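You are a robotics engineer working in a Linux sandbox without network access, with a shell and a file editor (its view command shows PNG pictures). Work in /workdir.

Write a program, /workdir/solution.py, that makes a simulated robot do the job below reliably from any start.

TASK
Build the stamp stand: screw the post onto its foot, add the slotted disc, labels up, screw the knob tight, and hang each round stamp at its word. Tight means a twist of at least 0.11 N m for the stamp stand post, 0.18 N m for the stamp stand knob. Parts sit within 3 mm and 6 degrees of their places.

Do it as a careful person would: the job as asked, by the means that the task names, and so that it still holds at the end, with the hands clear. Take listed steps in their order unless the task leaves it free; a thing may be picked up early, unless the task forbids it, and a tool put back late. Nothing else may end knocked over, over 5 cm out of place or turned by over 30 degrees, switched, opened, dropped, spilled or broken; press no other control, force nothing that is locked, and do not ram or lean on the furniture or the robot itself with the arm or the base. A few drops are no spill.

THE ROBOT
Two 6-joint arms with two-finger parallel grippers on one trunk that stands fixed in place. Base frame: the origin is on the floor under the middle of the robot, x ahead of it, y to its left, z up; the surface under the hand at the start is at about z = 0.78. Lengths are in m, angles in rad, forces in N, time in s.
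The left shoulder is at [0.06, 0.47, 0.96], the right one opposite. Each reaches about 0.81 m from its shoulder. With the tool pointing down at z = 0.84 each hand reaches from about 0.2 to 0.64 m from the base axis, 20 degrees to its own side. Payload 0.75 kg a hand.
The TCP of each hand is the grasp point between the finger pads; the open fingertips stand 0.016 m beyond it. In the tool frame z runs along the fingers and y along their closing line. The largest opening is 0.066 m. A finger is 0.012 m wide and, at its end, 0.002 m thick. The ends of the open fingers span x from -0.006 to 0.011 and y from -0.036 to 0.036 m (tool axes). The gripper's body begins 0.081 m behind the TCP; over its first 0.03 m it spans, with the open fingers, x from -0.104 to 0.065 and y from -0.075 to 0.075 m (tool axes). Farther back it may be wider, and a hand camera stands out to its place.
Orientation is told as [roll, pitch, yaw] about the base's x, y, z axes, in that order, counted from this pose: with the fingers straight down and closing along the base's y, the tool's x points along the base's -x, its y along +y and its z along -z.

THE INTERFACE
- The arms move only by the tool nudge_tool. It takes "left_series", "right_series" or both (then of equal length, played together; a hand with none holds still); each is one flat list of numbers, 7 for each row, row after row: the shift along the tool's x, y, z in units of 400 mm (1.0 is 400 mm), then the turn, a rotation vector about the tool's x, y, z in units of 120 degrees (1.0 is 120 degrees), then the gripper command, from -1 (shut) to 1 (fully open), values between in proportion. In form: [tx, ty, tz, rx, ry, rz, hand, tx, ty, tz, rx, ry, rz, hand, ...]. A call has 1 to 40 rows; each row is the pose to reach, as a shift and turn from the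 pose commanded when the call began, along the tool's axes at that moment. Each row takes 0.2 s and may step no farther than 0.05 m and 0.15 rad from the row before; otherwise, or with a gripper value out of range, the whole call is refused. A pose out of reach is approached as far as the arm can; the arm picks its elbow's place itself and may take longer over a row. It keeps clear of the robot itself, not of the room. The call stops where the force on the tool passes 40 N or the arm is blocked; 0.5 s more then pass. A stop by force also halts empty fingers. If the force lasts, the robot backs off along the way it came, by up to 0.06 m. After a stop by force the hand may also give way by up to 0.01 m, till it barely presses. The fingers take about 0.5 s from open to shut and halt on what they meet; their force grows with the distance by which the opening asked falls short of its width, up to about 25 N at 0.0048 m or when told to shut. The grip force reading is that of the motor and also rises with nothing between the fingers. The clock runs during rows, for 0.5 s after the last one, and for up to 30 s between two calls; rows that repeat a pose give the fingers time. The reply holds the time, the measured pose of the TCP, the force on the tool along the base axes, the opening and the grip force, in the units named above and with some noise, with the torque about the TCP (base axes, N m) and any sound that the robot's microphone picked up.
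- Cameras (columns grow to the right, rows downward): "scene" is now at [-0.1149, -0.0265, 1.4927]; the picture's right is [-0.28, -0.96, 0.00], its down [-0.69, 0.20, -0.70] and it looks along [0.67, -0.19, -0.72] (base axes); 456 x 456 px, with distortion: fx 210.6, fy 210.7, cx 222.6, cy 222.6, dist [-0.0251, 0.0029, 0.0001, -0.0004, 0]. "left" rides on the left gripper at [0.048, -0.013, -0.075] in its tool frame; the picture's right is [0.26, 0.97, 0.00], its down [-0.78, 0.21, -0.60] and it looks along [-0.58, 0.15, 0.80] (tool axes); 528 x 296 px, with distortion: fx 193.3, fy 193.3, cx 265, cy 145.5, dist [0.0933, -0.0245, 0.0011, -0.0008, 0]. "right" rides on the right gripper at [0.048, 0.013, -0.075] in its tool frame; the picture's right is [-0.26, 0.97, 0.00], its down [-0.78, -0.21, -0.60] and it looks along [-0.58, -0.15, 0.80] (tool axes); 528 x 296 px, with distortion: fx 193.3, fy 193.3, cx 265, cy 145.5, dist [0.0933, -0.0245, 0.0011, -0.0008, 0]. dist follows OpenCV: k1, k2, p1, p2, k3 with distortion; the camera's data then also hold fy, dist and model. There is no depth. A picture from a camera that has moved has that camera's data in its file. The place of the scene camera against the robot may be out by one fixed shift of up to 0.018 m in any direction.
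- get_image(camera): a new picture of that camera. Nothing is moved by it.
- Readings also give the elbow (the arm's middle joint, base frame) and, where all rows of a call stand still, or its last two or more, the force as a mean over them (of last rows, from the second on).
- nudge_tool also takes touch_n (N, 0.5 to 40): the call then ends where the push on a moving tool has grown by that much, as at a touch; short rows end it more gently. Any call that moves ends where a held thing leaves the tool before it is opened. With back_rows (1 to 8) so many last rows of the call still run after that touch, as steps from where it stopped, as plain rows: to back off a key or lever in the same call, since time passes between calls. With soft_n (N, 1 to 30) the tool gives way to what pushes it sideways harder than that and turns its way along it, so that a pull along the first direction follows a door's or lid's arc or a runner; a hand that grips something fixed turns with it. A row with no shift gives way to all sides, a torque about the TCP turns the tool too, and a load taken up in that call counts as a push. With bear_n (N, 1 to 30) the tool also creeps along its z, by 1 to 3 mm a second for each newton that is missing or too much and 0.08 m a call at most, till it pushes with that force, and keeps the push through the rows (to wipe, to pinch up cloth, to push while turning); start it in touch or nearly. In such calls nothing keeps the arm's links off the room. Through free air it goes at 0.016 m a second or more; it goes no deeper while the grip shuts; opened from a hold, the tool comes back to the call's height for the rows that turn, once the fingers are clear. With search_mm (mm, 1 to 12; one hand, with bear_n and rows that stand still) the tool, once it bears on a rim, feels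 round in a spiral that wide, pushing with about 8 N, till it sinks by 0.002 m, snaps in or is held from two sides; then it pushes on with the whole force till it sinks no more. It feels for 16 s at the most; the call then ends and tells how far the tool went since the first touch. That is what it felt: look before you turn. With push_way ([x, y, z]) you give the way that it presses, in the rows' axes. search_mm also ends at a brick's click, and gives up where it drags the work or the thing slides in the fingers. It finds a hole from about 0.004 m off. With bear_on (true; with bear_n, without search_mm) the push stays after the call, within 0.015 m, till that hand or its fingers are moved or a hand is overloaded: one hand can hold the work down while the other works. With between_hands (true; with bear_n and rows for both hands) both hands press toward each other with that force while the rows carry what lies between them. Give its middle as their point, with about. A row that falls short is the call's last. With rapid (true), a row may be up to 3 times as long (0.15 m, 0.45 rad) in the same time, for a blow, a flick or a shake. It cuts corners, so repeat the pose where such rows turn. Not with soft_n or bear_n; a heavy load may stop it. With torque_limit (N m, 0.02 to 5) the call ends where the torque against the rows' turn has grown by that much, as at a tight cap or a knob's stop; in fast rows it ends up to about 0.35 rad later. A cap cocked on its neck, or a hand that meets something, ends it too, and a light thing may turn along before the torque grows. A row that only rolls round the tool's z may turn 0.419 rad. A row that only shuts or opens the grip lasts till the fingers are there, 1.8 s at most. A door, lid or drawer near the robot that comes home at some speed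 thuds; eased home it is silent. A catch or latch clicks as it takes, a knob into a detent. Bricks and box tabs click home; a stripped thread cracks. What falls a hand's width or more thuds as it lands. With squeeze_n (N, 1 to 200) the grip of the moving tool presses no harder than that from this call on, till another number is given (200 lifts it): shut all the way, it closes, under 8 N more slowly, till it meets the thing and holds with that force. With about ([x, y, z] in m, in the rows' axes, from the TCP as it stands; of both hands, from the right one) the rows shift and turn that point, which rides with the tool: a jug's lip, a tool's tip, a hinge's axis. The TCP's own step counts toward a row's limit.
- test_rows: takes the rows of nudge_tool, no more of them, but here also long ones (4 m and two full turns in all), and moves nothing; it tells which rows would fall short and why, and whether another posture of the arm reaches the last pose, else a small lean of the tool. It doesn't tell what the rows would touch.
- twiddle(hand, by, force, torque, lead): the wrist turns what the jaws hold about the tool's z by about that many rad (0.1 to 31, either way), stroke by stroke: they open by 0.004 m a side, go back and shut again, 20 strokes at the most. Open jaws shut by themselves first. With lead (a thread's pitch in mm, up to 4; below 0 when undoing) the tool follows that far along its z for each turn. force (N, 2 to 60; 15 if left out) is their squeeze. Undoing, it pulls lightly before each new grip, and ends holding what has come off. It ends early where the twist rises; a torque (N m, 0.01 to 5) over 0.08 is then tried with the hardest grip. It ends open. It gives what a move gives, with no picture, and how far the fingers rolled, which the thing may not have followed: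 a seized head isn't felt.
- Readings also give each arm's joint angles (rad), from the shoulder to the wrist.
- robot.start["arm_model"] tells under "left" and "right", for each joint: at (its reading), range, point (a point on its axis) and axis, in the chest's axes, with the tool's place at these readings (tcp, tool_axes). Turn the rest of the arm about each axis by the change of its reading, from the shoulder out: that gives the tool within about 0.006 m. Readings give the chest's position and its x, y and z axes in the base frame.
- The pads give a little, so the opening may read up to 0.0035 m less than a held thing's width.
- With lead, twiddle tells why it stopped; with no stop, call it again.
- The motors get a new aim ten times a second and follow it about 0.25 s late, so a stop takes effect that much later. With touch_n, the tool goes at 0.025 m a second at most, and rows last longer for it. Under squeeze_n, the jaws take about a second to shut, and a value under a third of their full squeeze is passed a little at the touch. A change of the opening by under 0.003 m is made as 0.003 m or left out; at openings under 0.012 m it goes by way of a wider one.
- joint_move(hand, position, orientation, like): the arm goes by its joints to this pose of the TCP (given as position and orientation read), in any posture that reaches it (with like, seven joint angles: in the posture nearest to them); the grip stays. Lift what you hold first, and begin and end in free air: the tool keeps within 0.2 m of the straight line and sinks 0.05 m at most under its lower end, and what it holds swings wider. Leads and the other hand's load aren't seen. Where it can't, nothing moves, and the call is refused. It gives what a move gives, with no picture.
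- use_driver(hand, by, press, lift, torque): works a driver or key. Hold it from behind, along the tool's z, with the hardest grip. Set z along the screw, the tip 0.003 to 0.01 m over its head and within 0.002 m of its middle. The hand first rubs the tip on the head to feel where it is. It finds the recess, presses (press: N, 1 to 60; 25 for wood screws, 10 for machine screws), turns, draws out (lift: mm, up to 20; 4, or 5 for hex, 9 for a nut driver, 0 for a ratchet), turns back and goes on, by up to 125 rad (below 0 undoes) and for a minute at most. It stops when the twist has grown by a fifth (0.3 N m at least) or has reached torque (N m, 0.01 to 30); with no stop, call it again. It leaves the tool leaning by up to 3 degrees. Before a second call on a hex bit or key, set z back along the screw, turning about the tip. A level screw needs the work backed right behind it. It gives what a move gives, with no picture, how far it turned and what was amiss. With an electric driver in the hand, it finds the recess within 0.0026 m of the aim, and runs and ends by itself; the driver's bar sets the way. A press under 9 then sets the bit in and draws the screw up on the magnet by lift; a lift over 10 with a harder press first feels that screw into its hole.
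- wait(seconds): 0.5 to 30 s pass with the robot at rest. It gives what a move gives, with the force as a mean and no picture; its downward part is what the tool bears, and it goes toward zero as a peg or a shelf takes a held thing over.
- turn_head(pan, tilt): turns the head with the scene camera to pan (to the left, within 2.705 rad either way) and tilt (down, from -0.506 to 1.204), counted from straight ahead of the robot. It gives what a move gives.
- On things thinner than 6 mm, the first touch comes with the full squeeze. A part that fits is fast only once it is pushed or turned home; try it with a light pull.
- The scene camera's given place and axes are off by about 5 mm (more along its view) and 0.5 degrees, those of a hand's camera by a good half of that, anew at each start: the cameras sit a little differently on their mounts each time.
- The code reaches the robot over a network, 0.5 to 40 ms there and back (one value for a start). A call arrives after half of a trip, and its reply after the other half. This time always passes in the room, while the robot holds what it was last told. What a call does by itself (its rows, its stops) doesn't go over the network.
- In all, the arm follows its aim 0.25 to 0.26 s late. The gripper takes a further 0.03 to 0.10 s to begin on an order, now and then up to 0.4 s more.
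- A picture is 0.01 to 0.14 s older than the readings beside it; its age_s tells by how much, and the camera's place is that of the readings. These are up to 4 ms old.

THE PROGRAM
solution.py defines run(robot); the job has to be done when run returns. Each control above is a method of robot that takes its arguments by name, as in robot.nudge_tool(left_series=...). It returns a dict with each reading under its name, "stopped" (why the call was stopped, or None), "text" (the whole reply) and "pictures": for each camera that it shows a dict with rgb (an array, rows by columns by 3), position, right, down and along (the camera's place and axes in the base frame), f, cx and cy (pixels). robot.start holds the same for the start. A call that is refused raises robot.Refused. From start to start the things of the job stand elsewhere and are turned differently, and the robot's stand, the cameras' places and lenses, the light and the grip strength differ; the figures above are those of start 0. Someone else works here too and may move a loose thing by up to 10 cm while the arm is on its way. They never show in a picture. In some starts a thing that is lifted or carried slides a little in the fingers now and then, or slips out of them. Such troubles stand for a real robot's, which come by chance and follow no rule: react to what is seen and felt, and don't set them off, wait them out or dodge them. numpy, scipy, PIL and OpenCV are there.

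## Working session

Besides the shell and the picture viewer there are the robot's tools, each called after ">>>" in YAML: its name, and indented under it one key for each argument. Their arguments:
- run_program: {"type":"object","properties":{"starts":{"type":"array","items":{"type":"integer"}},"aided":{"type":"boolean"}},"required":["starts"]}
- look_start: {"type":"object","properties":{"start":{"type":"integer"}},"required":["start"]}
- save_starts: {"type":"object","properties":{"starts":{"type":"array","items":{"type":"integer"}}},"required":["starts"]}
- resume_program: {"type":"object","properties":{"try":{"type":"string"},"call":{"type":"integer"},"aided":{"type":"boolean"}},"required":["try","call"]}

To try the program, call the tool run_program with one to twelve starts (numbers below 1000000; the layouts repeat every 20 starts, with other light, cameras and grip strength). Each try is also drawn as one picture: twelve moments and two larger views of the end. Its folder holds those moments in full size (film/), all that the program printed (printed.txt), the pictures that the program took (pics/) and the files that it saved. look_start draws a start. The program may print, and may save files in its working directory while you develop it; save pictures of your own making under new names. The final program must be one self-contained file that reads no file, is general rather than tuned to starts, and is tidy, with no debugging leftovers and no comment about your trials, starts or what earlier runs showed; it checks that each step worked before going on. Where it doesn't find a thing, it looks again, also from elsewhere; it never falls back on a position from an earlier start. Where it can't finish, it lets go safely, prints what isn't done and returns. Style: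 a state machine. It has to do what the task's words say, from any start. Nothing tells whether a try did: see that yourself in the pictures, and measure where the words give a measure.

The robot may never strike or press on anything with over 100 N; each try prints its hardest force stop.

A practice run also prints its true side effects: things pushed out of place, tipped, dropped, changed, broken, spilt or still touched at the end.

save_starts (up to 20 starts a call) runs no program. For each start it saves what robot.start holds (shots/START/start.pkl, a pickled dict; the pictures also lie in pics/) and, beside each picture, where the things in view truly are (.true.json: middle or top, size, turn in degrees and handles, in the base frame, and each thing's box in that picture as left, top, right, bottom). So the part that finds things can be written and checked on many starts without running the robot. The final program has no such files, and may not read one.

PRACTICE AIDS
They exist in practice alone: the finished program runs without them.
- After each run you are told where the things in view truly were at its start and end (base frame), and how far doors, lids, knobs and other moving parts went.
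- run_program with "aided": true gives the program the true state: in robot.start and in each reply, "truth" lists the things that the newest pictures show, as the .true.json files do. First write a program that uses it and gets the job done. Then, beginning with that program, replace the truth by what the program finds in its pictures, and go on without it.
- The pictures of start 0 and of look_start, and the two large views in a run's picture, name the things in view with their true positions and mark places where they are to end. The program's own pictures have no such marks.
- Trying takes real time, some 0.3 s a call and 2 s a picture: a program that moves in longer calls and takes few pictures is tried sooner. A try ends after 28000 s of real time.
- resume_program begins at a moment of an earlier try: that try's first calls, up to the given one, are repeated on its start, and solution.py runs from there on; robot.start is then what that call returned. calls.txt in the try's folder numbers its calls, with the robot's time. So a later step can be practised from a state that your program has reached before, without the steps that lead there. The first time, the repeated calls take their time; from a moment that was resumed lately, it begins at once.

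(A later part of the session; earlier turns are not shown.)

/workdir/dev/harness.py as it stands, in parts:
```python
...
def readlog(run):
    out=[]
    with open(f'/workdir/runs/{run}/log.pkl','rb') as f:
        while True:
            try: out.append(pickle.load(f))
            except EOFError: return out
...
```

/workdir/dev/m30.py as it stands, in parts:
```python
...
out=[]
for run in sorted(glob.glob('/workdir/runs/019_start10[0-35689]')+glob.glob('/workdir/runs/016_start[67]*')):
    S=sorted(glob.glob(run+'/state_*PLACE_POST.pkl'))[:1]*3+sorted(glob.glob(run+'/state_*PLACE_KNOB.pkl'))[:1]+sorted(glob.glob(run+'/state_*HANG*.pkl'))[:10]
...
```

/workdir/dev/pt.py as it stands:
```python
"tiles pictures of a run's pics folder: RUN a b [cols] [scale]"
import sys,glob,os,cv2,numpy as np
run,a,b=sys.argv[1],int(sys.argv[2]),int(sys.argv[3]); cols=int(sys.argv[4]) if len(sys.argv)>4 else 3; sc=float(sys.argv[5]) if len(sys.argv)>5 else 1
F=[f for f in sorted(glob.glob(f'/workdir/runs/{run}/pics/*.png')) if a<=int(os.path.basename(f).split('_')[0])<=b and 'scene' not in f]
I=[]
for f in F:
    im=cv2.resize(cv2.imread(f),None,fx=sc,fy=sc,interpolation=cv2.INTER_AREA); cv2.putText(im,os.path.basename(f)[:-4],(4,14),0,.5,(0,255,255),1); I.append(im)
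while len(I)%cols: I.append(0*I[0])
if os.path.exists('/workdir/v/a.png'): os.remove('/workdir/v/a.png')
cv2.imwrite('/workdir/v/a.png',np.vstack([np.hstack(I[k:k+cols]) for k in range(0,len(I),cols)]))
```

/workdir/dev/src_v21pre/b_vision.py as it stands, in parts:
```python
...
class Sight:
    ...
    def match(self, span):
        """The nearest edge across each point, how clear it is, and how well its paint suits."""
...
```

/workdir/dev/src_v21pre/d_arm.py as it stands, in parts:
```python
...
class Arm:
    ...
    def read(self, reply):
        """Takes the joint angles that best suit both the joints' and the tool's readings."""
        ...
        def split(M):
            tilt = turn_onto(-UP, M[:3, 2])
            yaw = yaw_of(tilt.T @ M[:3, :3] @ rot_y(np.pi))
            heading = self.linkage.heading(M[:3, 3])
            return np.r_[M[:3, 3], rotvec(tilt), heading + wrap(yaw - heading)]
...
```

View /workdir/v/a.png

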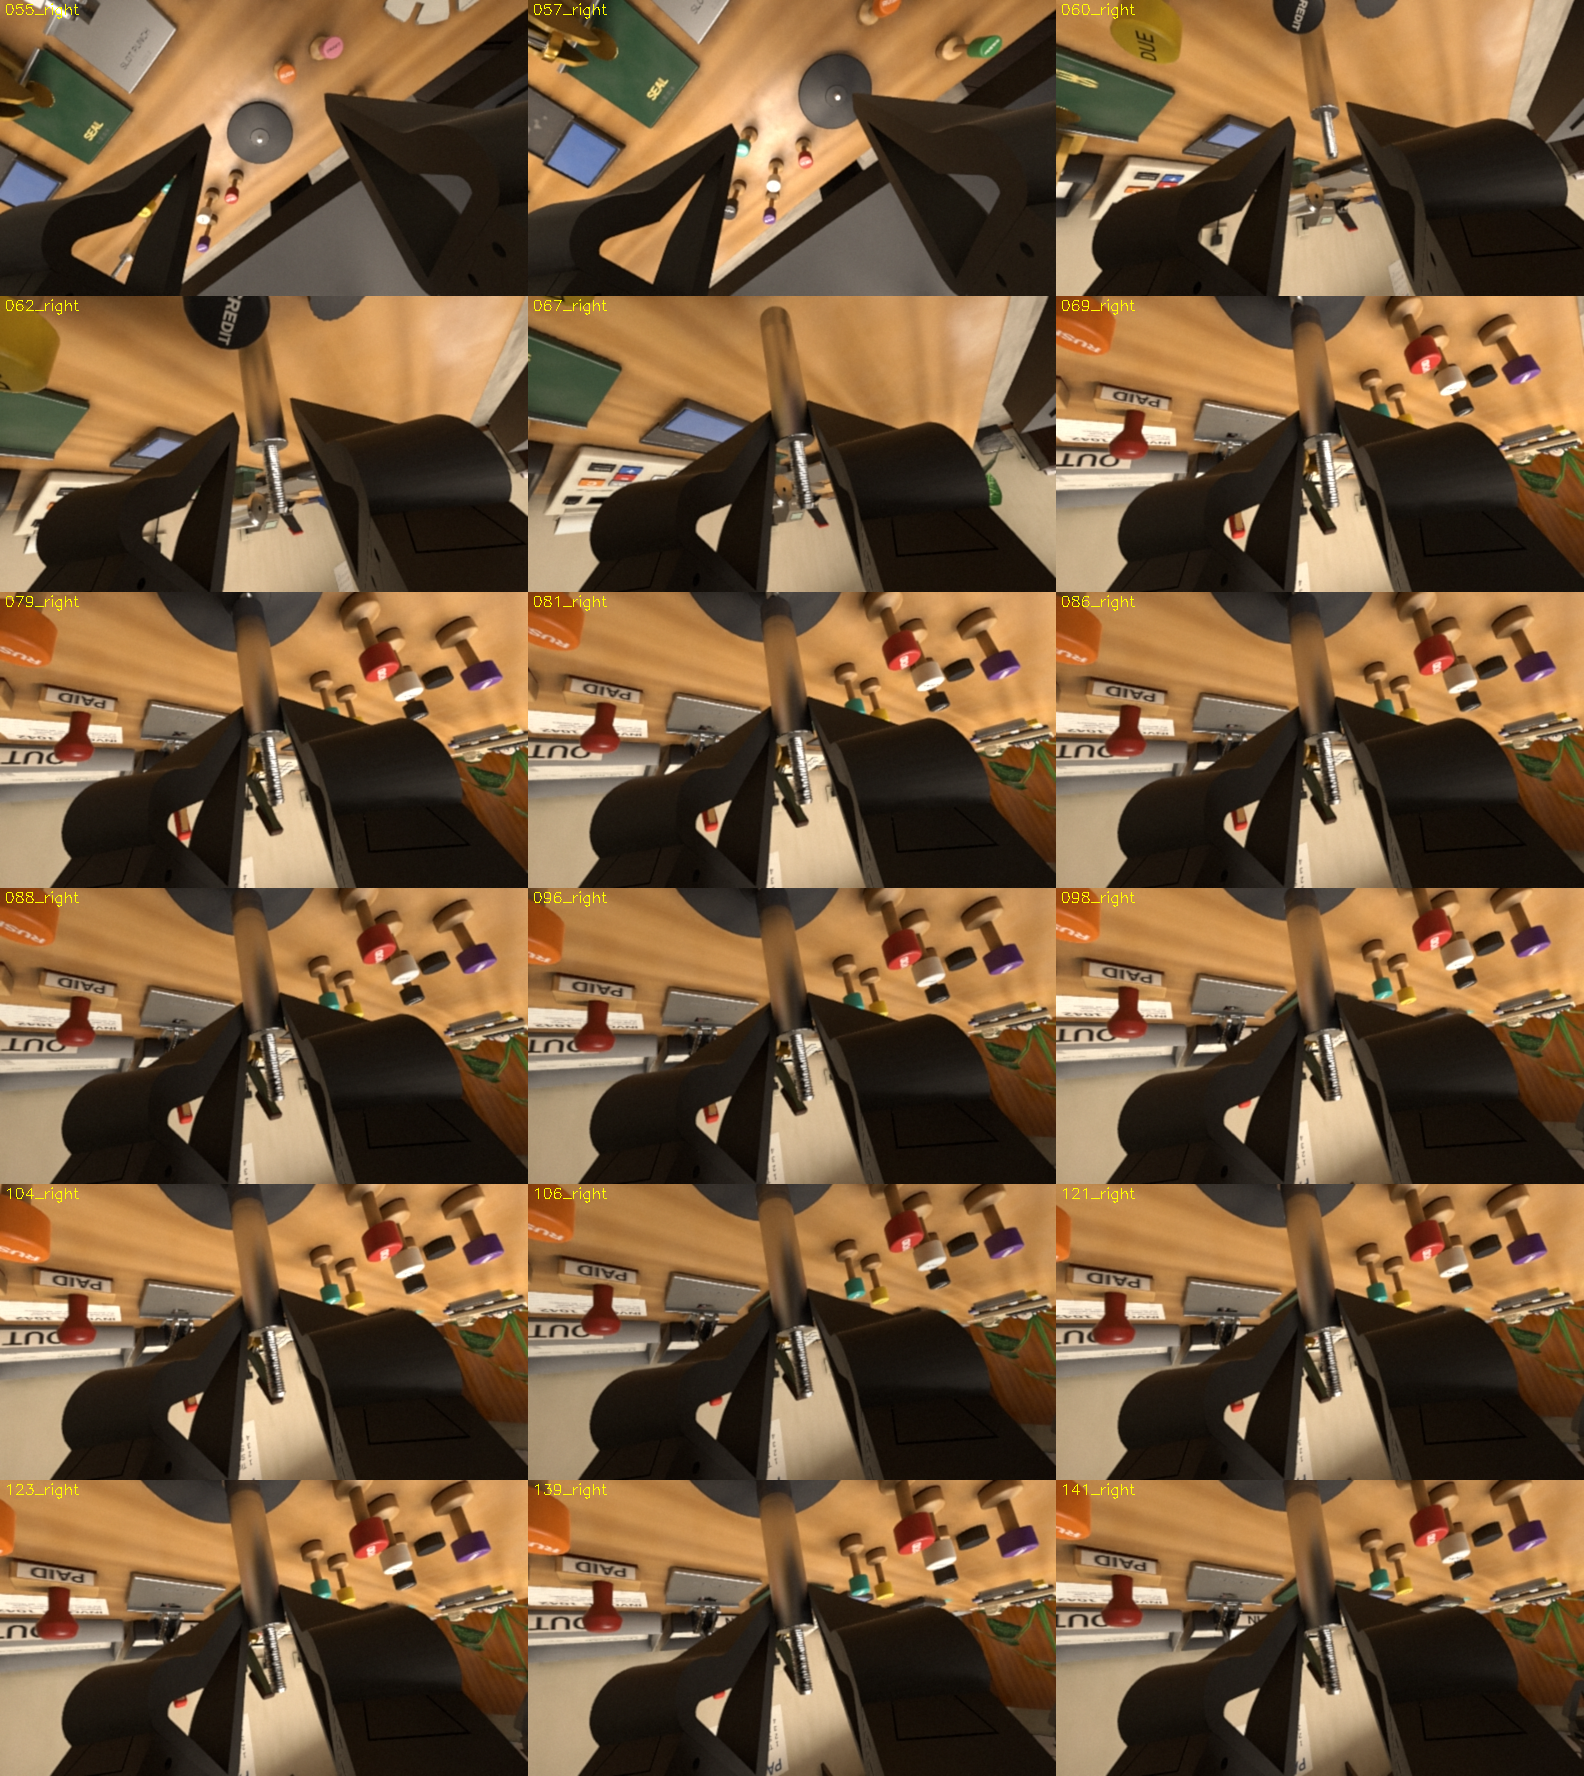

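>>> run_program:
  starts: [200]
  aided: true

```text
start 200: the program ran to its end; ended at 879 s after 548 calls; force stops 0; side effects: none; picture: runs/022_start200/film.png
truly, at the start (base frame, m): stamp stand foot middle [0.334, -0.17, 0.797], turned 91.0 degrees; slotted disc middle [0.351, -0.49, 0.79], turned -37.0 degrees; void stamp middle [0.305, -0.077, 0.814], turned -112.0 degrees; rush stamp middle [0.382, -0.266, 0.814], turned -115.0 degrees; due stamp middle [0.387, 0.038, 0.814], turned -161.0 degrees; posted stamp middle [0.268, -0.319, 0.814], turned -77.0 degrees; sent stamp middle [0.383, -0.026, 0.814], turned -148.0 degrees; copy stamp middle [0.46, -0.331, 0.814], turned -96.0 degrees; audit stamp middle [0.268, 0.042, 0.814], turned -114.0 degrees; draft stamp middle [0.366, -0.321, 0.814], turned -105.0 degrees; final stamp middle [0.309, -0.013, 0.814], turned -56.0 degrees; credit stamp middle [0.328, 0.072, 0.814], turned 27.0 degrees; stamp stand post middle [0.356, 0.121, 0.838], turned -62.0 degrees; stamp stand knob middle [0.305, 0.129, 0.789], turned -114.0 degrees; rubber stamp middle [0.54, -0.34, 0.817], turned -90.0 degrees; rubber stamp middle [0.54, -0.26, 0.817], turned -94.0 degrees
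truly, at the end (base frame, m): stamp stand foot middle [0.334, -0.171, 0.797], turned 91.0 degrees; slotted disc middle [0.334, -0.171, 0.897], turned 11.0 degrees; void stamp middle [0.347, -0.236, 0.876], turned 79.0 degrees; rush stamp middle [0.382, -0.216, 0.876], turned -80.0 degrees; due stamp middle [0.401, -0.177, 0.876], turned -163.0 degrees; posted stamp middle [0.392, -0.139, 0.876], turned -115.0 degrees; sent stamp middle [0.362, -0.11, 0.876], turned -155.0 degrees; copy stamp middle [0.32, -0.106, 0.876], turned -60.0 degrees; audit stamp middle [0.285, -0.126, 0.876], turned -125.0 degrees; draft stamp middle [0.268, -0.162, 0.876], turned 1.0 degrees; final stamp middle [0.277, -0.204, 0.876], turned 144.0 degrees; credit stamp middle [0.307, -0.231, 0.876], turned -83.0 degrees; stamp stand knob middle [0.334, -0.171, 0.916], turned 63.0 degrees; blunt pencil middle [0.522, -0.503, 0.784], turned -92.0 degrees; postal scale tare key middle [0.502, 0.505, 0.81], slid to -0.0 (shut 0.0, open 0.002); blunt pencil middle [0.546, -0.503, 0.784], turned -91.0 degrees
truly, parts that move: seal embosser lever turns from 0 (shut) to 50 (open) degrees: -0 at the start, -0 to -0 on the way, -0 at the end; postal scale tare key slides from 0 (shut) to 2 (open) mm: -0 at the start, -0 to -0 on the way, -0 at the end; badge slot punch lever turns from 0 (shut) to 50 (open) degrees: -0 at the start, -0 to -0 on the way, -0 at the end
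PLACE_POST: the post is not where it was
The stamp stand is built.
```

```bash
cd /workdir; grep -v " find " runs/022_start200/dev.txt | head -60 | cut -c1-210; grep -h " take " runs/02[02]_*/dev.txt | awk '{print $4,$6}' | sed 's/^[a-z]* /&/' | awk '{k=($1=="post"||$1=="disc"||$1=="knob")?$1:"stamp"; print k, int($2+.5)}' | sort | uniq -c
```

```text
[0 0] == SURVEY
[46 72] == PLACE_POST
[46 72] take post 1.774 32
[48 107] locate post sup 0.78/0.79 n 77 d [ 1.4  1.4 -0.2 -3.6 -6.  -0. ] at [351.5 120.4 779.8]
[50 109] locate post sup 0.65/0.65 n 77 d [ 0.2  0.5 -0.2 -3.1 -1.  -0.3] at [351.7 121.  779.6]
[51 110] grip post [-1.1  -0.3   0.01  0.72 -4.41 -0.27] post [356, 121, 838] y-62 t0
[54 114] held post sup 0.81/0.81 n 64 d [-2.   0.1 -0.5  1.9 11.8  0.1] at [350.1 119.  814.7]
[56 119] held post sup 0.76/0.76 n 62 d [-0.2  0.1 -0.3  1.1 -3.7  0.5] at [ 325.6 -171.2  826.5]
[56 119] locate foot sup 0.93/0.95 n 31 d [ 2.1 -1.4 -0.9  5.  10.   0. ] at [ 327.9 -172.8  779.1]
[58 122] glide 0 [-0.66 -0.02  0.07]
[58 122] over post post [334, -171, 873] y-75 t0; foot [334, -170, 797] y91 t0
[60 123] held post sup 0.85/0.86 n 58 d [-3.6  0.2  0.7  2.6 56.7 -0.9] at [ 328.7 -173.1  814.5]
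[60 123] locate foot sup 0.92/0.95 n 34 d [-0.2  0.1  0.1 -0.4  7.   0. ] at [ 327.7 -172.8  779.2]
[60 123] short 5.34 [ 0.97 -0.26  5.99] [0.7, -0.5, 0.8] post [337, -169, 872] y-75 t2; foot [334, -170, 797] y91 t0
[62 125] held post sup 0.81/0.82 n 57 d [-0.1 -0.1 -0.7  0.9 13.2  0.1] at [ 330.9 -173.5  823.6]
[62 125] locate foot sup 0.98/1.00 n 24 d [-0.2 -0.5  0.3 -0.8  0.5 -0. ] at [ 327.6 -173.4  779.5]
[64 128] glide 0 [-0.2  -0.4  -0.23]
[64 128] over post post [334, -172, 874] y-74 t1; foot [334, -170, 797] y91 t0
[66 130] held post sup 0.80/0.82 n 57 d [-0.4 -0.1 -0.  -0.2 12.5 -0. ] at [ 330.9 -172.5  813.6]
[66 130] locate foot sup 0.96/1.00 n 30 d [ 1.4 -1.1 -0.7  3.   7.1 -0. ] at [ 329.2 -174.1  778.7]
[66 130] short 4.811 [1.74 1.59 5.57] [-1.3, -0.2, 2.0] post [335, -170, 872] y-73 t0; foot [334, -170, 797] y91 t0
[68 132] held post sup 0.82/0.83 n 57 d [ 0.1 -0.1 -0.   1.2  8.4 -0. ] at [ 328.2 -174.2  821.4]
[68 132] locate foot sup 0.95/0.98 n 27 d [-0.3  0.2  0.4  0.1  3.9 -0.2] at [ 328.9 -174.   779.1]
[79 147] glide 3 [-0.56  0.38 -1.28]
[79 147] over post post [331, -171, 872] y-73 t1; foot [334, -170, 797] y91 t0
[81 148] held post sup 0.79/0.80 n 57 d [-0.8 -0.3  0.1 -3.8  8.7 -0. ] at [ 330.1 -173.8  809.4]
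[81 148] locate foot sup 0.97/1.00 n 33 d [ 1.1 -1.9 -0.2  4.3  4.  -0.2] at [ 330.4 -175.5  778.9]
[81 148] short 0.8416 [-0.22  1.7   1.19] [0.9, -0.3, -2.0] post [333, -171, 868] y-73 t1; foot [334, -170, 797] y91 t0
[83 150] held post sup 0.74/0.75 n 56 d [-0.3 -0.1  0.1 -1.1  7.6 -0. ] at [ 334.6 -175.3  807. ]
[83 150] locate foot sup 0.93/0.97 n 34 d [ 2.4 -2.6 -0.2  2.6  5.3 -0. ] at [ 333.3 -177.5  778.7]
[83 150] short 5.192 [1.29 2.25 5.5 ] [-1.7, -4.2, 7.7] post [334, -171, 865] y-74 t0; foot [334, -171, 797] y91 t0
[87 154] locate post sup 0.81/0.81 n 64 d [ 1.7  5.5 -0.1  3.4  4.2  0. ] at [ 330.4 -172.6  806. ]
[87 154] placed post [334, -171, 865] y-74 t0; foot [334, -171, 797] y91 t0
[87 154] TROUBLE the post is not where it was
[87 154] == RECOVER
[91 160] == SEARCH
[99 180] stand by knob 0 False knob [305, 129, 789] y-114 t0
[99 180] stand by disc 0 False disc [351, -490, 790] y-37 t0
[99 180] stand by foot 0.7280733 [ 0.33 -0.17  0.78] foot [334, -171, 797] y91 t0
[99 180] == SEARCH
[108 204] misses draft [2.07 1.66]
[108 204] misses final [0.57 0.51]
[108 204] misses posted [0.77 0.66 0.69]
[108 204] misses rush [1.15 1.36]
[108 204] misses sent [1.46 1.29 1.34]
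[108 204] misses void [0.41 0.64 0.45]
[108 204] on stand post 0.8660451 post [334, -171, 865] y-74 t0
[108 204] == SCREW_POST
[110 208] locate post sup 0.82/0.90 n 78 d [-0.3 -1.7  1.5 -1.  -9.7  0. ] at [ 325.  -172.7  804.5]
[112 210] locate post sup 0.81/0.83 n 77 d [ 0.5  0.4  1.5  0.9 -6.2 -0. ] at [ 325.4 -172.2  806. ]
[115 217] stroke 0.41 False 2.69 0.04 [2.3, 1.3, 9.5] post [334, -171, 864] y-23 t0; foot [334, -171, 797] y91 t0; disc [351, -490, 790] y-37 t0
[120 223] locate post sup 0.88/0.90 n 77 d [ 0.5 -0.3  0.3  0.1 -3.4 -0. ] at [ 326.  -172.4  806.4]
[123 230] stroke 0.41 False 2.686 0.03 [1.0, 0.9, 9.4] post [334, -171, 863] y29 t0; foot [334, -171, 797] y91 t0; disc [351, -490, 790] y-37 t0
[128 236] locate post sup 0.84/0.85 n 73 d [-0.2 -0.4 -0.9  0.2  0.8 -0. ] at [ 325.9 -172.8  805.5]
[133 245] stroke 0.41 False 2.69 0.05 [0.8, 2.3, 15.0] post [334, -171, 862] y80 t0; foot [334, -171, 797] y91 t0; disc [351, -490, 790] y-37 t0
[138 251] locate post sup 0.86/0.88 n 76 d [ 0.2  0.2 -1.1 -1.9 -0.9 -0. ] at [ 326.1 -172.5  804.4]
[143 260] stroke 0.41 False 2.688 0.05 [-1.8, -2.2, 7.1] post [334, -171, 861] y132 t0; foot [334, -171, 797] y91 t0; disc [351, -490, 790] y-37 t0
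[148 266] locate post sup 0.84/0.86 n 75 d [-0.2  0.  -0.9  0.4 -1.  -0.1] at [ 325.9 -172.5  803.5]
[151 271] stroke 0.41 True 0.995 -0.07 [-1.0, -1.4, 0.1] post [334, -171, 860] y-55 t0; foot [334, -171, 797] y91 t0; disc [351, -490, 790] y-37 t0
[157 276] locate post sup 0.87/0.94 n 77 d [-0.3 -0.  -0.9 -2.  -2.7  0. ] at [ 325.6 -172.6  802.6]
     11 disc 0
      7 knob 0
      1 knob 12
      3 knob 22
      1 knob 32
      3 post 0
      2 post 12
      2 post 22
      3 post 32
      3 post 42
     72 stamp 0
     28 stamp 12
      8 stamp 22
      2 stamp 32
```

```bash
cd /workdir; python3 dev/pt.py 021_start200 156 262 4 0.75; sed -n 155,270p runs/021_start200/calls.txt | awk '{printf "%s:%s:%s ",$1,$2,substr($4,1,3)}'
```

```text
155:242.3:get 156:245.2:nud 157:245.2:get 158:246.0:nud 159:246.0:get 160:246.7:nud 161:246.7:get 162:253.2:nud 163:254.0:nud 164:254.0:get 165:254.7:nud 166:254.7:get 167:255.4:nud 168:256.6:nud 169:256.6:get 170:257.3:nud 171:262.1:nud 172:262.1:get 173:263.5:nud 174:264.6:nud 175:268.6:nud 176:268.6:get 177:269.3:nud 178:270.0:nud 179:272.6:nud 180:272.6:get 181:273.3:nud 182:274.0:nud 183:276.6:nud 184:276.6:get 185:277.3:nud 186:278.0:nud 187:281.6:nud 188:281.6:get 189:282.3:nud 190:283.0:nud 191:285.5:nud 192:285.6:get 193:286.3:nud 194:287.0:nud 195:290.3:nud 196:290.4:get 197:291.1:nud 198:291.8:nud 199:296.7:nud 200:296.8:get 201:297.5:nud 202:298.2:nud 203:300.7:nud 204:300.7:get 205:305.3:nud 206:306.0:nud 207:311.3:nud 208:311.3:get 209:312.3:nud 210:313.0:nud 211:313.0:get 212:313.8:nud 213:314.7:nud 214:314.7:get 215:315.4:nud 216:316.1:nud 217:316.2:get 218:316.9:nud 219:318.2:nud 220:318.2:get 221:319.0:nud 222:320.3:nud 223:320.3:get 224:321.0:nud 225:322.7:nud 226:322.7:get 227:323.4:nud 228:325.1:nud 229:325.1:get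 230:326.1:nud 231:327.3:nud 232:327.8:wai 233:329.3:wai 234:330.4:nud 235:331.2:joi 236:333.1:nud 237:334.9:nud 238:334.9:get 239:336.4:nud 240:336.4:get 241:337.2:nud 242:337.9:nud 243:337.9:get 244:338.7:nud 245:339.5:nud 246:339.5:get 247:340.5:nud 248:342.6:nud 249:342.6:get 250:343.8:nud 251:343.8:get 252:344.5:nud 253:345.2:nud 254:345.2:get 255:346.0:nud 256:346.7:nud 257:346.7:get 258:347.9:nud 259:349.4:nud 260:352.8:nud 261:354.3:wai 262:355.9:wai 263:356.6:joi 264:360.1:nud 265:361.0:nud 266:362.4:nud 267:362.4:get 268:363.1:nud 269:364.0:nud 270:364.0:get 
```

View /workdir/v/a.png

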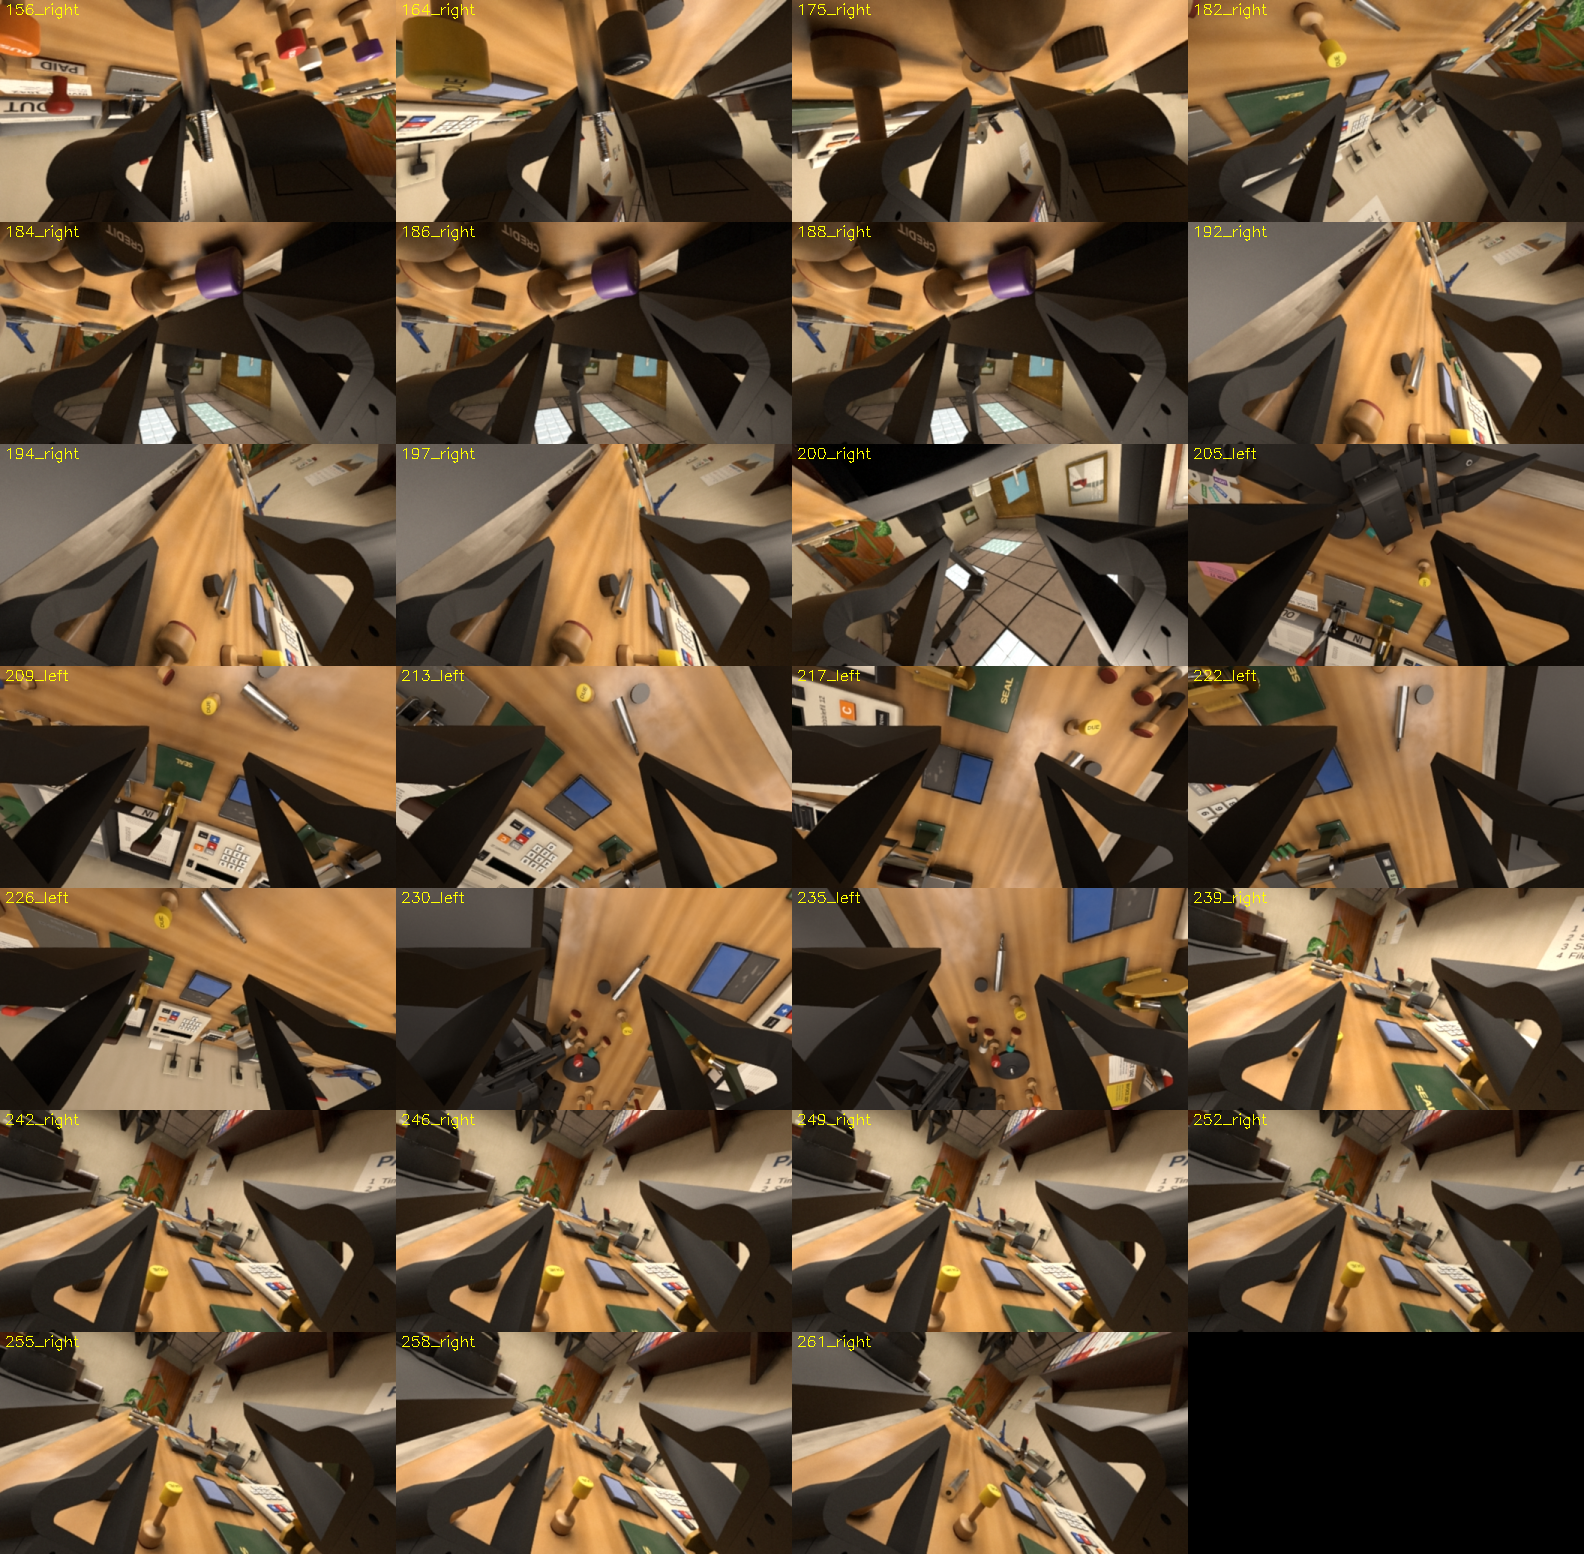

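```bash
cd /workdir; sed -n 130,158p runs/021_start200/calls.txt | awk '{printf "%s:%s:%s ",$1,$2,substr($4,1,3)}'; cat > solution.py <<'E'
def run(robot):
    print(robot.start['text'][:900])
E
```

```text
130:204.2:nud 131:205.5:nud 132:205.5:get 133:207.3:wai 134:208.8:wai 135:209.5:nud 136:210.5:nud 137:214.0:nud 138:217.9:nud 139:217.9:get 140:220.0:nud 141:221.3:nud 142:223.1:nud 143:225.1:nud 144:227.0:nud 145:228.9:nud 146:229.8:nud 147:230.7:nud 148:232.4:nud 149:232.4:get 150:234.0:wai 151:235.5:wai 152:237.2:nud 153:239.6:nud 154:242.3:nud 155:242.3:get 156:245.2:nud 157:245.2:get 158:246.0:nud 
```

>>> resume_program:
  try: "021_start200"
  call: 130

```text
start 200: the program ran to its end; ended at 204 s after 0 calls; force stops 0; side effects: ss post is still touched; picture: runs/023_start200/film.png
truly, at the start (base frame, m): stamp stand foot middle [0.334, -0.17, 0.797], turned 91.0 degrees; slotted disc middle [0.351, -0.49, 0.79], turned -37.0 degrees; void stamp middle [0.305, -0.077, 0.814], turned -112.0 degrees; rush stamp middle [0.382, -0.266, 0.814], turned -115.0 degrees; due stamp middle [0.387, 0.038, 0.814], turned -161.0 degrees; posted stamp middle [0.268, -0.319, 0.814], turned -77.0 degrees; sent stamp middle [0.383, -0.026, 0.814], turned -148.0 degrees; copy stamp middle [0.46, -0.331, 0.814], turned -96.0 degrees; audit stamp middle [0.268, 0.042, 0.814], turned -114.0 degrees; draft stamp middle [0.366, -0.321, 0.814], turned -105.0 degrees; final stamp middle [0.309, -0.013, 0.814], turned -56.0 degrees; credit stamp middle [0.328, 0.072, 0.814], turned 27.0 degrees; stamp stand post middle [0.356, 0.121, 0.838], turned -62.0 degrees; stamp stand knob middle [0.305, 0.129, 0.789], turned -114.0 degrees; rubber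 stamp middle [0.54, -0.34, 0.817], turned -90.0 degrees; rubber stamp middle [0.54, -0.26, 0.817], turned -94.0 degrees
truly, at the end (base frame, m): stamp stand foot middle [0.334, -0.171, 0.797], turned 91.0 degrees; slotted disc middle [0.351, -0.49, 0.79], turned -37.0 degrees; void stamp middle [0.305, -0.077, 0.814], turned -112.0 degrees; rush stamp middle [0.382, -0.266, 0.814], turned -115.0 degrees; due stamp middle [0.387, 0.038, 0.814], turned -161.0 degrees; posted stamp middle [0.268, -0.319, 0.814], turned -77.0 degrees; sent stamp middle [0.383, -0.026, 0.814], turned -148.0 degrees; audit stamp middle [0.268, 0.042, 0.814], turned -114.0 degrees; draft stamp middle [0.366, -0.321, 0.814], turned -105.0 degrees; final stamp middle [0.309, -0.013, 0.814], turned -56.0 degrees; credit stamp middle [0.328, 0.072, 0.814], turned 27.0 degrees; stamp stand post middle [0.333, -0.176, 0.872], turned -71.0 degrees; stamp stand knob middle [0.305, 0.129, 0.789], turned -114.0 degrees; rubber stamp middle [0.54, -0.26, 0.817], turned -94.0 degrees; rubber stamp middle [0.54, -0.34, 0.817], turned -90.0 degrees; badge slot punch lever middle [0.619, -0.14, 0.893], turned to -0.0 degrees (shut 0.0, open 50.0)
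truly, parts that move: seal embosser lever turns from 0 (shut) to 50 (open) degrees: -0 at the start, -0 to -0 on the way, -0 at the end; postal scale tare key slides from 0 (shut) to 2 (open) mm: -0 at the start, -0 to -0 on the way, -0 at the end; badge slot punch lever turns from 0 (shut) to 50 (open) degrees: -0 at the start, -0 to -0 on the way, -0 at the end
time_s: 204.2
left_position: [0.2697, 0.3603, 1.052]
left_orientation: [0.0, -0.005, -0.4]
left_ft_force: [0.0, 0.2, 0.3]
left_moment: [-0.02, 0.0, -0.01]
left_opening: 0.066
left_finger_force: 0.1
left_joint angles: [0.482, -0.407, 0.0, 2.004, 0.0, 1.541, 0.08]
left_elbow: [0.0031, 0.5, 1.2589]
right_position: [0.3113, -0.1816, 0.889]
right_orientation: [0.03, -0.726, 0.817]
right_ft_force: [-2.2, -4.5, 2.6]
right_moment: [-0.01, 0.27, 0.13]
right_opening: 0.0189
right_finger_force: 33.2
right_joint angles: [0.85, -0.033, 0.0, 2.443, -2.114, -0.01, 2.136]
right_elbow: [0.0928, -0.433, 1.262]
right joints allow a turn about the tool's z of: [6.109, -6.109]
chest position: [-0.0, -0.0001, 0.9601]
chest axes: [[1.0, 0.0, 0.0], [0.0, 1.0, 0.0], [0.0, 0.0, 1.0]]
head pan, tilt: [-0.435, 0.894]
```

```bash
cd /workdir; cat > dev/m34.py <<'E'
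from harness import *
import glob,re
for d in sorted(glob.glob('/workdir/runs/01[5679]_*')+glob.glob('/workdir/runs/02[02]_*')):
    if not os.path.exists(d+'/dev.txt') or not os.path.exists(d+'/log.pkl'): continue
    L=open(d+'/dev.txt').read().split('\n'); out=[]
    for n in('post','disc','knob'):
        t=[l.split()[-1] for l in L if f' take {n} ' in l]
        out.append('%s %s x%d'%(n,'/'.join(x[:5] for x in t),sum(f' over {n} ' in l for l in L)))
    q=np.array([[r[s+'_joint angles'] for s in('left','right')] for n,name,k,r in readlog(os.path.basename(d)) if 'left_position' in r])
    print(os.path.basename(d),'|'.join('%-26s'%o for o in out),'minpitch',q[:,:,5].min(0),'maxroll',abs(q[:,:,4]).max(0),'shifts',sum(' shift ' in l for l in L))
E
cd dev; python3 m34.py
```

```text
015_start14 post  x0                  |disc  x0                  |knob  x0                   minpitch [1.33 0.97] maxroll [0.35 0.18] shifts 0
015_start40 post 22 x1                |disc 0/0 x1               |knob None x1               minpitch [0.81 0.44] maxroll [0.35 0.47] shifts 1
015_start41 post  x0                  |disc  x0                  |knob  x0                   minpitch [1.33 0.97] maxroll [0.35 0.18] shifts 0
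015_start43 post 22 x4                |disc 0/0 x5               |knob None x2               minpitch [0.9  0.43] maxroll [0.35 0.91] shifts 2
015_start44 post  x0                  |disc  x0                  |knob  x0                   minpitch [1.33 0.97] maxroll [0.35 0.18] shifts 0
015_start47 post None x1              |disc 0 x4                 |knob None x1               minpitch [0.88 0.58] maxroll [0.35 0.54] shifts 3
015_start48 post  x0                  |disc  x0                  |knob  x0                   minpitch [1.33 0.97] maxroll [0.35 0.18] shifts 0
015_start50 post 32 x1                |disc 0 x1                 |knob 12 x1                 minpitch [1.33 0.2 ] maxroll [0.35 0.31] shifts 0
015_start52 post 0 x1                 |disc 0 x1                 |knob None x1               minpitch [0.9  0.58] maxroll [0.35 0.39] shifts 1
015_start53 post  x0                  |disc  x0                  |knob  x0                   minpitch [1.34 0.97] maxroll [0.35 0.18] shifts 0
015_start56 post  x0                  |disc  x0                  |knob  x0                   minpitch [1.34 0.97] maxroll [0.35 0.18] shifts 0
015_start57 post  x0                  |disc  x0                  |knob  x0                   minpitch [1.33 0.97] maxroll [0.35 0.18] shifts 0
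016_start14 post 22 x1                |disc 0 x1                 |knob 0 x1                  minpitch [1.33 0.44] maxroll [0.35 0.29] shifts 1
016_start61 post 22/22 x6             |disc 0 x1                 |knob 22 x1                 minpitch [0.91 0.23] maxroll [0.35 0.59] shifts 1
016_start64 post 42 x1                |disc 0 x1                 |knob None x1               minpitch [0.84 0.86] maxroll [0.35 0.24] shifts 3
016_start68 post 12 x1                |disc 0 x1                 |knob 32 x1                 minpitch [0.9  0.73] maxroll [0.35 0.42] shifts 1
016_start73 post 22 x1                |disc 0 x1                 |knob 32 x3                 minpitch [1.33 0.46] maxroll [0.35 0.21] shifts 0
016_start76 post None x1              |disc 0 x1                 |knob 22 x1                 minpitch [0.68 0.59] maxroll [0.35 0.45] shifts 3
016_start77 post 42 x1                |disc 0 x3                 |knob None x1               minpitch [0.89 0.65] maxroll [0.35 0.53] shifts 2
016_start78 post 32 x1                |disc 0 x1                 |knob None x1               minpitch [0.99 0.25] maxroll [0.35 0.45] shifts 1
016_start79 post 22 x1                |disc 0 x1                 |knob None x1               minpitch [0.92 0.55] maxroll [0.35 0.26] shifts 2
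017_start14 post 12/22 x1             |disc 0/0 x1               |knob 12/0 x1               minpitch [1.33 0.42] maxroll [0.35 0.29] shifts 3
017_start61 post 12/22 x1             |disc 0/0 x1               |knob 22/0 x0               minpitch [1.23 0.55] maxroll [0.38 0.24] shifts 2
017_start73 post 32/22 x1             |disc 0/0 x1               |knob 32/32 x0              minpitch [1.33 0.38] maxroll [0.38 0.3 ] shifts 2
017_start78 post 22/32 x1             |disc 0/0 x1               |knob None/None x1          minpitch [0.52 0.24] maxroll [0.35 0.47] shifts 4
019_start100 post 32 x1                |disc 0 x1                 |knob None x1               minpitch [0.81 0.22] maxroll [0.35 0.48] shifts 1
019_start101 post 22 x1                |disc 0 x1                 |knob 22 x1                 minpitch [0.91 0.55] maxroll [0.35 0.31] shifts 1
019_start102 post 42 x1                |disc 0 x1                 |knob 42 x1                 minpitch [0.95 0.61] maxroll [0.35 0.4 ] shifts 2
019_start103 post 22 x1                |disc 0/0 x1               |knob None x2               minpitch [0.89 0.54] maxroll [0.35 0.44] shifts 1
019_start105 post 42 x1                |disc 0 x1                 |knob 0 x1                  minpitch [1.08 0.55] maxroll [0.35 0.27] shifts 3
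019_start106 post 42/None x1           |disc 0 x1                 |knob None/0 x1             minpitch [0.69 0.72] maxroll [2.17 0.18] shifts 4
019_start107 post None x1              |disc 0 x1                 |knob 22 x1                 minpitch [1.05 0.57] maxroll [0.35 0.39] shifts 2
019_start108 post 12 x1                |disc 0 x2                 |knob 32 x1                 minpitch [0.91 0.73] maxroll [0.35 0.46] shifts 1
019_start109 post 22 x1                |disc 0 x1                 |knob 22 x1                 minpitch [1.33 0.53] maxroll [0.35 0.26] shifts 0
019_start110 post 32/None x0           |disc  x0                  |knob  x0                   minpitch [1.32 0.35] maxroll [0.41 0.21] shifts 0
020_start106 post 42/42 x1             |disc 0 x1                 |knob None x1               minpitch [0.76 0.72] maxroll [0.35 0.46] shifts 3
020_start107 post None x1              |disc 0 x1                 |knob 22 x1                 minpitch [1.07 0.61] maxroll [0.35 0.31] shifts 2
020_start110 post 32/32 x3             |disc 0 x1                 |knob 12 x1                 minpitch [1.33 0.07] maxroll [0.35 0.97] shifts 0
020_start111 post 12 x1                |disc 0 x1                 |knob 22 x4                 minpitch [1.33 0.65] maxroll [0.35 0.58] shifts 0
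020_start112 post 0 x1                 |disc 0 x1                 |knob None x1               minpitch [0.91 0.58] maxroll [0.35 0.36] shifts 1
020_start113 post 22 x1                |disc 0 x1                 |knob 32/None x1            minpitch [1.04 0.53] maxroll [0.35 0.19] shifts 1
020_start114 post 22 x1                |disc 0 x1                 |knob 0 x3                  minpitch [1.34 0.45] maxroll [0.35 0.29] shifts 1
020_start115 post 12 x1                |disc 0 x1                 |knob None x1               minpitch [0.88 0.64] maxroll [0.35 0.26] shifts 1
020_start116 post None x1              |disc 0 x1                 |knob 22 x4                 minpitch [1.15 0.6 ] maxroll [0.35 0.53] shifts 2
020_start117 post 42 x1                |disc 0 x3                 |knob None x1               minpitch [0.89 0.65] maxroll [0.35 0.54] shifts 2
022_start200 post 32 x3                |disc 0 x1                 |knob None x1               minpitch [0.8  0.03] maxroll [0.35 0.48] shifts 1
```

>>> resume_program:
  try: "021_start200"
  call: 138

```text
start 200: the program ran to its end; ended at 218 s after 0 calls; force stops 0; side effects: ss post is still touched; picture: runs/024_start200/film.png
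truly, at the start (base frame, m): stamp stand foot middle [0.334, -0.17, 0.797], turned 91.0 degrees; slotted disc middle [0.351, -0.49, 0.79], turned -37.0 degrees; void stamp middle [0.305, -0.077, 0.814], turned -112.0 degrees; rush stamp middle [0.382, -0.266, 0.814], turned -115.0 degrees; due stamp middle [0.387, 0.038, 0.814], turned -161.0 degrees; posted stamp middle [0.268, -0.319, 0.814], turned -77.0 degrees; sent stamp middle [0.383, -0.026, 0.814], turned -148.0 degrees; copy stamp middle [0.46, -0.331, 0.814], turned -96.0 degrees; audit stamp middle [0.268, 0.042, 0.814], turned -114.0 degrees; draft stamp middle [0.366, -0.321, 0.814], turned -105.0 degrees; final stamp middle [0.309, -0.013, 0.814], turned -56.0 degrees; credit stamp middle [0.328, 0.072, 0.814], turned 27.0 degrees; stamp stand post middle [0.356, 0.121, 0.838], turned -62.0 degrees; stamp stand knob middle [0.305, 0.129, 0.789], turned -114.0 degrees; rubber stamp middle [0.54, -0.34, 0.817], turned -90.0 degrees; rubber stamp middle [0.54, -0.26, 0.817], turned -94.0 degrees
truly, at the end (base frame, m): stamp stand foot middle [0.334, -0.17, 0.797], turned 91.0 degrees; slotted disc middle [0.351, -0.49, 0.79], turned -37.0 degrees; void stamp middle [0.305, -0.077, 0.814], turned -112.0 degrees; rush stamp middle [0.382, -0.266, 0.814], turned -115.0 degrees; due stamp middle [0.387, 0.038, 0.814], turned -161.0 degrees; posted stamp middle [0.268, -0.319, 0.814], turned -77.0 degrees; sent stamp middle [0.383, -0.026, 0.814], turned -148.0 degrees; copy stamp middle [0.46, -0.331, 0.814], turned -96.0 degrees; audit stamp middle [0.268, 0.042, 0.814], turned -114.0 degrees; draft stamp middle [0.366, -0.321, 0.814], turned -105.0 degrees; final stamp middle [0.309, -0.013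, 0.814], turned -56.0 degrees; credit stamp middle [0.328, 0.072, 0.814], turned 27.0 degrees; stamp stand post middle [0.357, 0.097, 0.839], turned -42.0 degrees; stamp stand knob middle [0.305, 0.129, 0.789], turned -114.0 degrees; ink pad middle [0.585, 0.19, 0.788], turned -90.0 degrees; seal embosser lever middle [0.609, 0.01, 0.899], turned to -0.0 degrees (shut 0.0, open 50.0)
truly, parts that move: badge slot punch lever turns from 0 (shut) to 50 (open) degrees: -0 at the start, -0 to -0 on the way, -0 at the end; seal embosser lever turns from 0 (shut) to 50 (open) degrees: -0 at the start, -0 to -0 on the way, -0 at the end
time_s: 217.8
left_position: [0.2697, 0.3604, 1.052]
left_orientation: [0.0, -0.005, -0.4]
left_ft_force: [0.0, 0.2, 0.3]
left_moment: [-0.02, 0.0, -0.01]
left_opening: 0.066
left_finger_force: 0.1
left_joint angles: [0.482, -0.407, 0.0, 2.004, 0.0, 1.541, 0.08]
left_elbow: [0.0031, 0.5, 1.2589]
right_position: [0.3386, 0.0873, 0.8567]
right_orientation: [0.023, -0.805, 1.335]
right_ft_force: [0.4, 1.1, -0.1]
right_moment: [-0.03, 0.01, 0.03]
right_opening: 0.0189
right_finger_force: 33.2
right_joint angles: [1.031, 0.672, 0.0, 1.471, -2.304, -0.326, 2.114]
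right_elbow: [0.1798, -0.27, 1.158]
right joints allow a turn about the tool's z of: [4.014, -1.92]
chest position: [-0.0, -0.0001, 0.9601]
chest axes: [[1.0, 0.0, 0.0], [0.0, 1.0, 0.0], [0.0, 0.0, 1.0]]
head pan, tilt: [-0.435, 0.894]
```

```bash
cd /workdir; python3 - <<'E'
import sys; sys.path.insert(0,'dev')
from harness import *
import collections,re,glob
C=collections.Counter()
for d in glob.glob('runs/0[12]*'):
    if not os.path.exists(d+'/log.pkl') or d<'runs/016': continue
    for n,name,k,r in readlog(os.path.basename(d)):
        for l in r['text'].split('\n'):
            if not re.match(r'(time_s|left_|right_|chest|head pan|truth)',l): C[re.sub(r'-?[\d.]+','#',l)[:170]]+=1
for l,c in C.most_common(40): print(c,l)
E
```

```text
12666 right joints allow a turn about the tool's z of: [#, #]
5124 taken
1314 left joints allow a turn about the tool's z of: [#, #]
65 stopped in row # (right hand): the torque grew by the amount asked; the commanded pose is now the measured one
26 stops so far: #, the hardest at # N
6 left hand out of reach, approached as far as the arm can: row # (row #: the arm would meet the robot's body; short by # m and # rad)
4 heard: thud
1 stopped in row # (left hand): the held thing left the tool; the commanded pose is now the measured one
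1 stopped in row # (left hand): the force on the tool passed its limit at # N (the readings are from after the stop); the commanded pose is now the measured one
```

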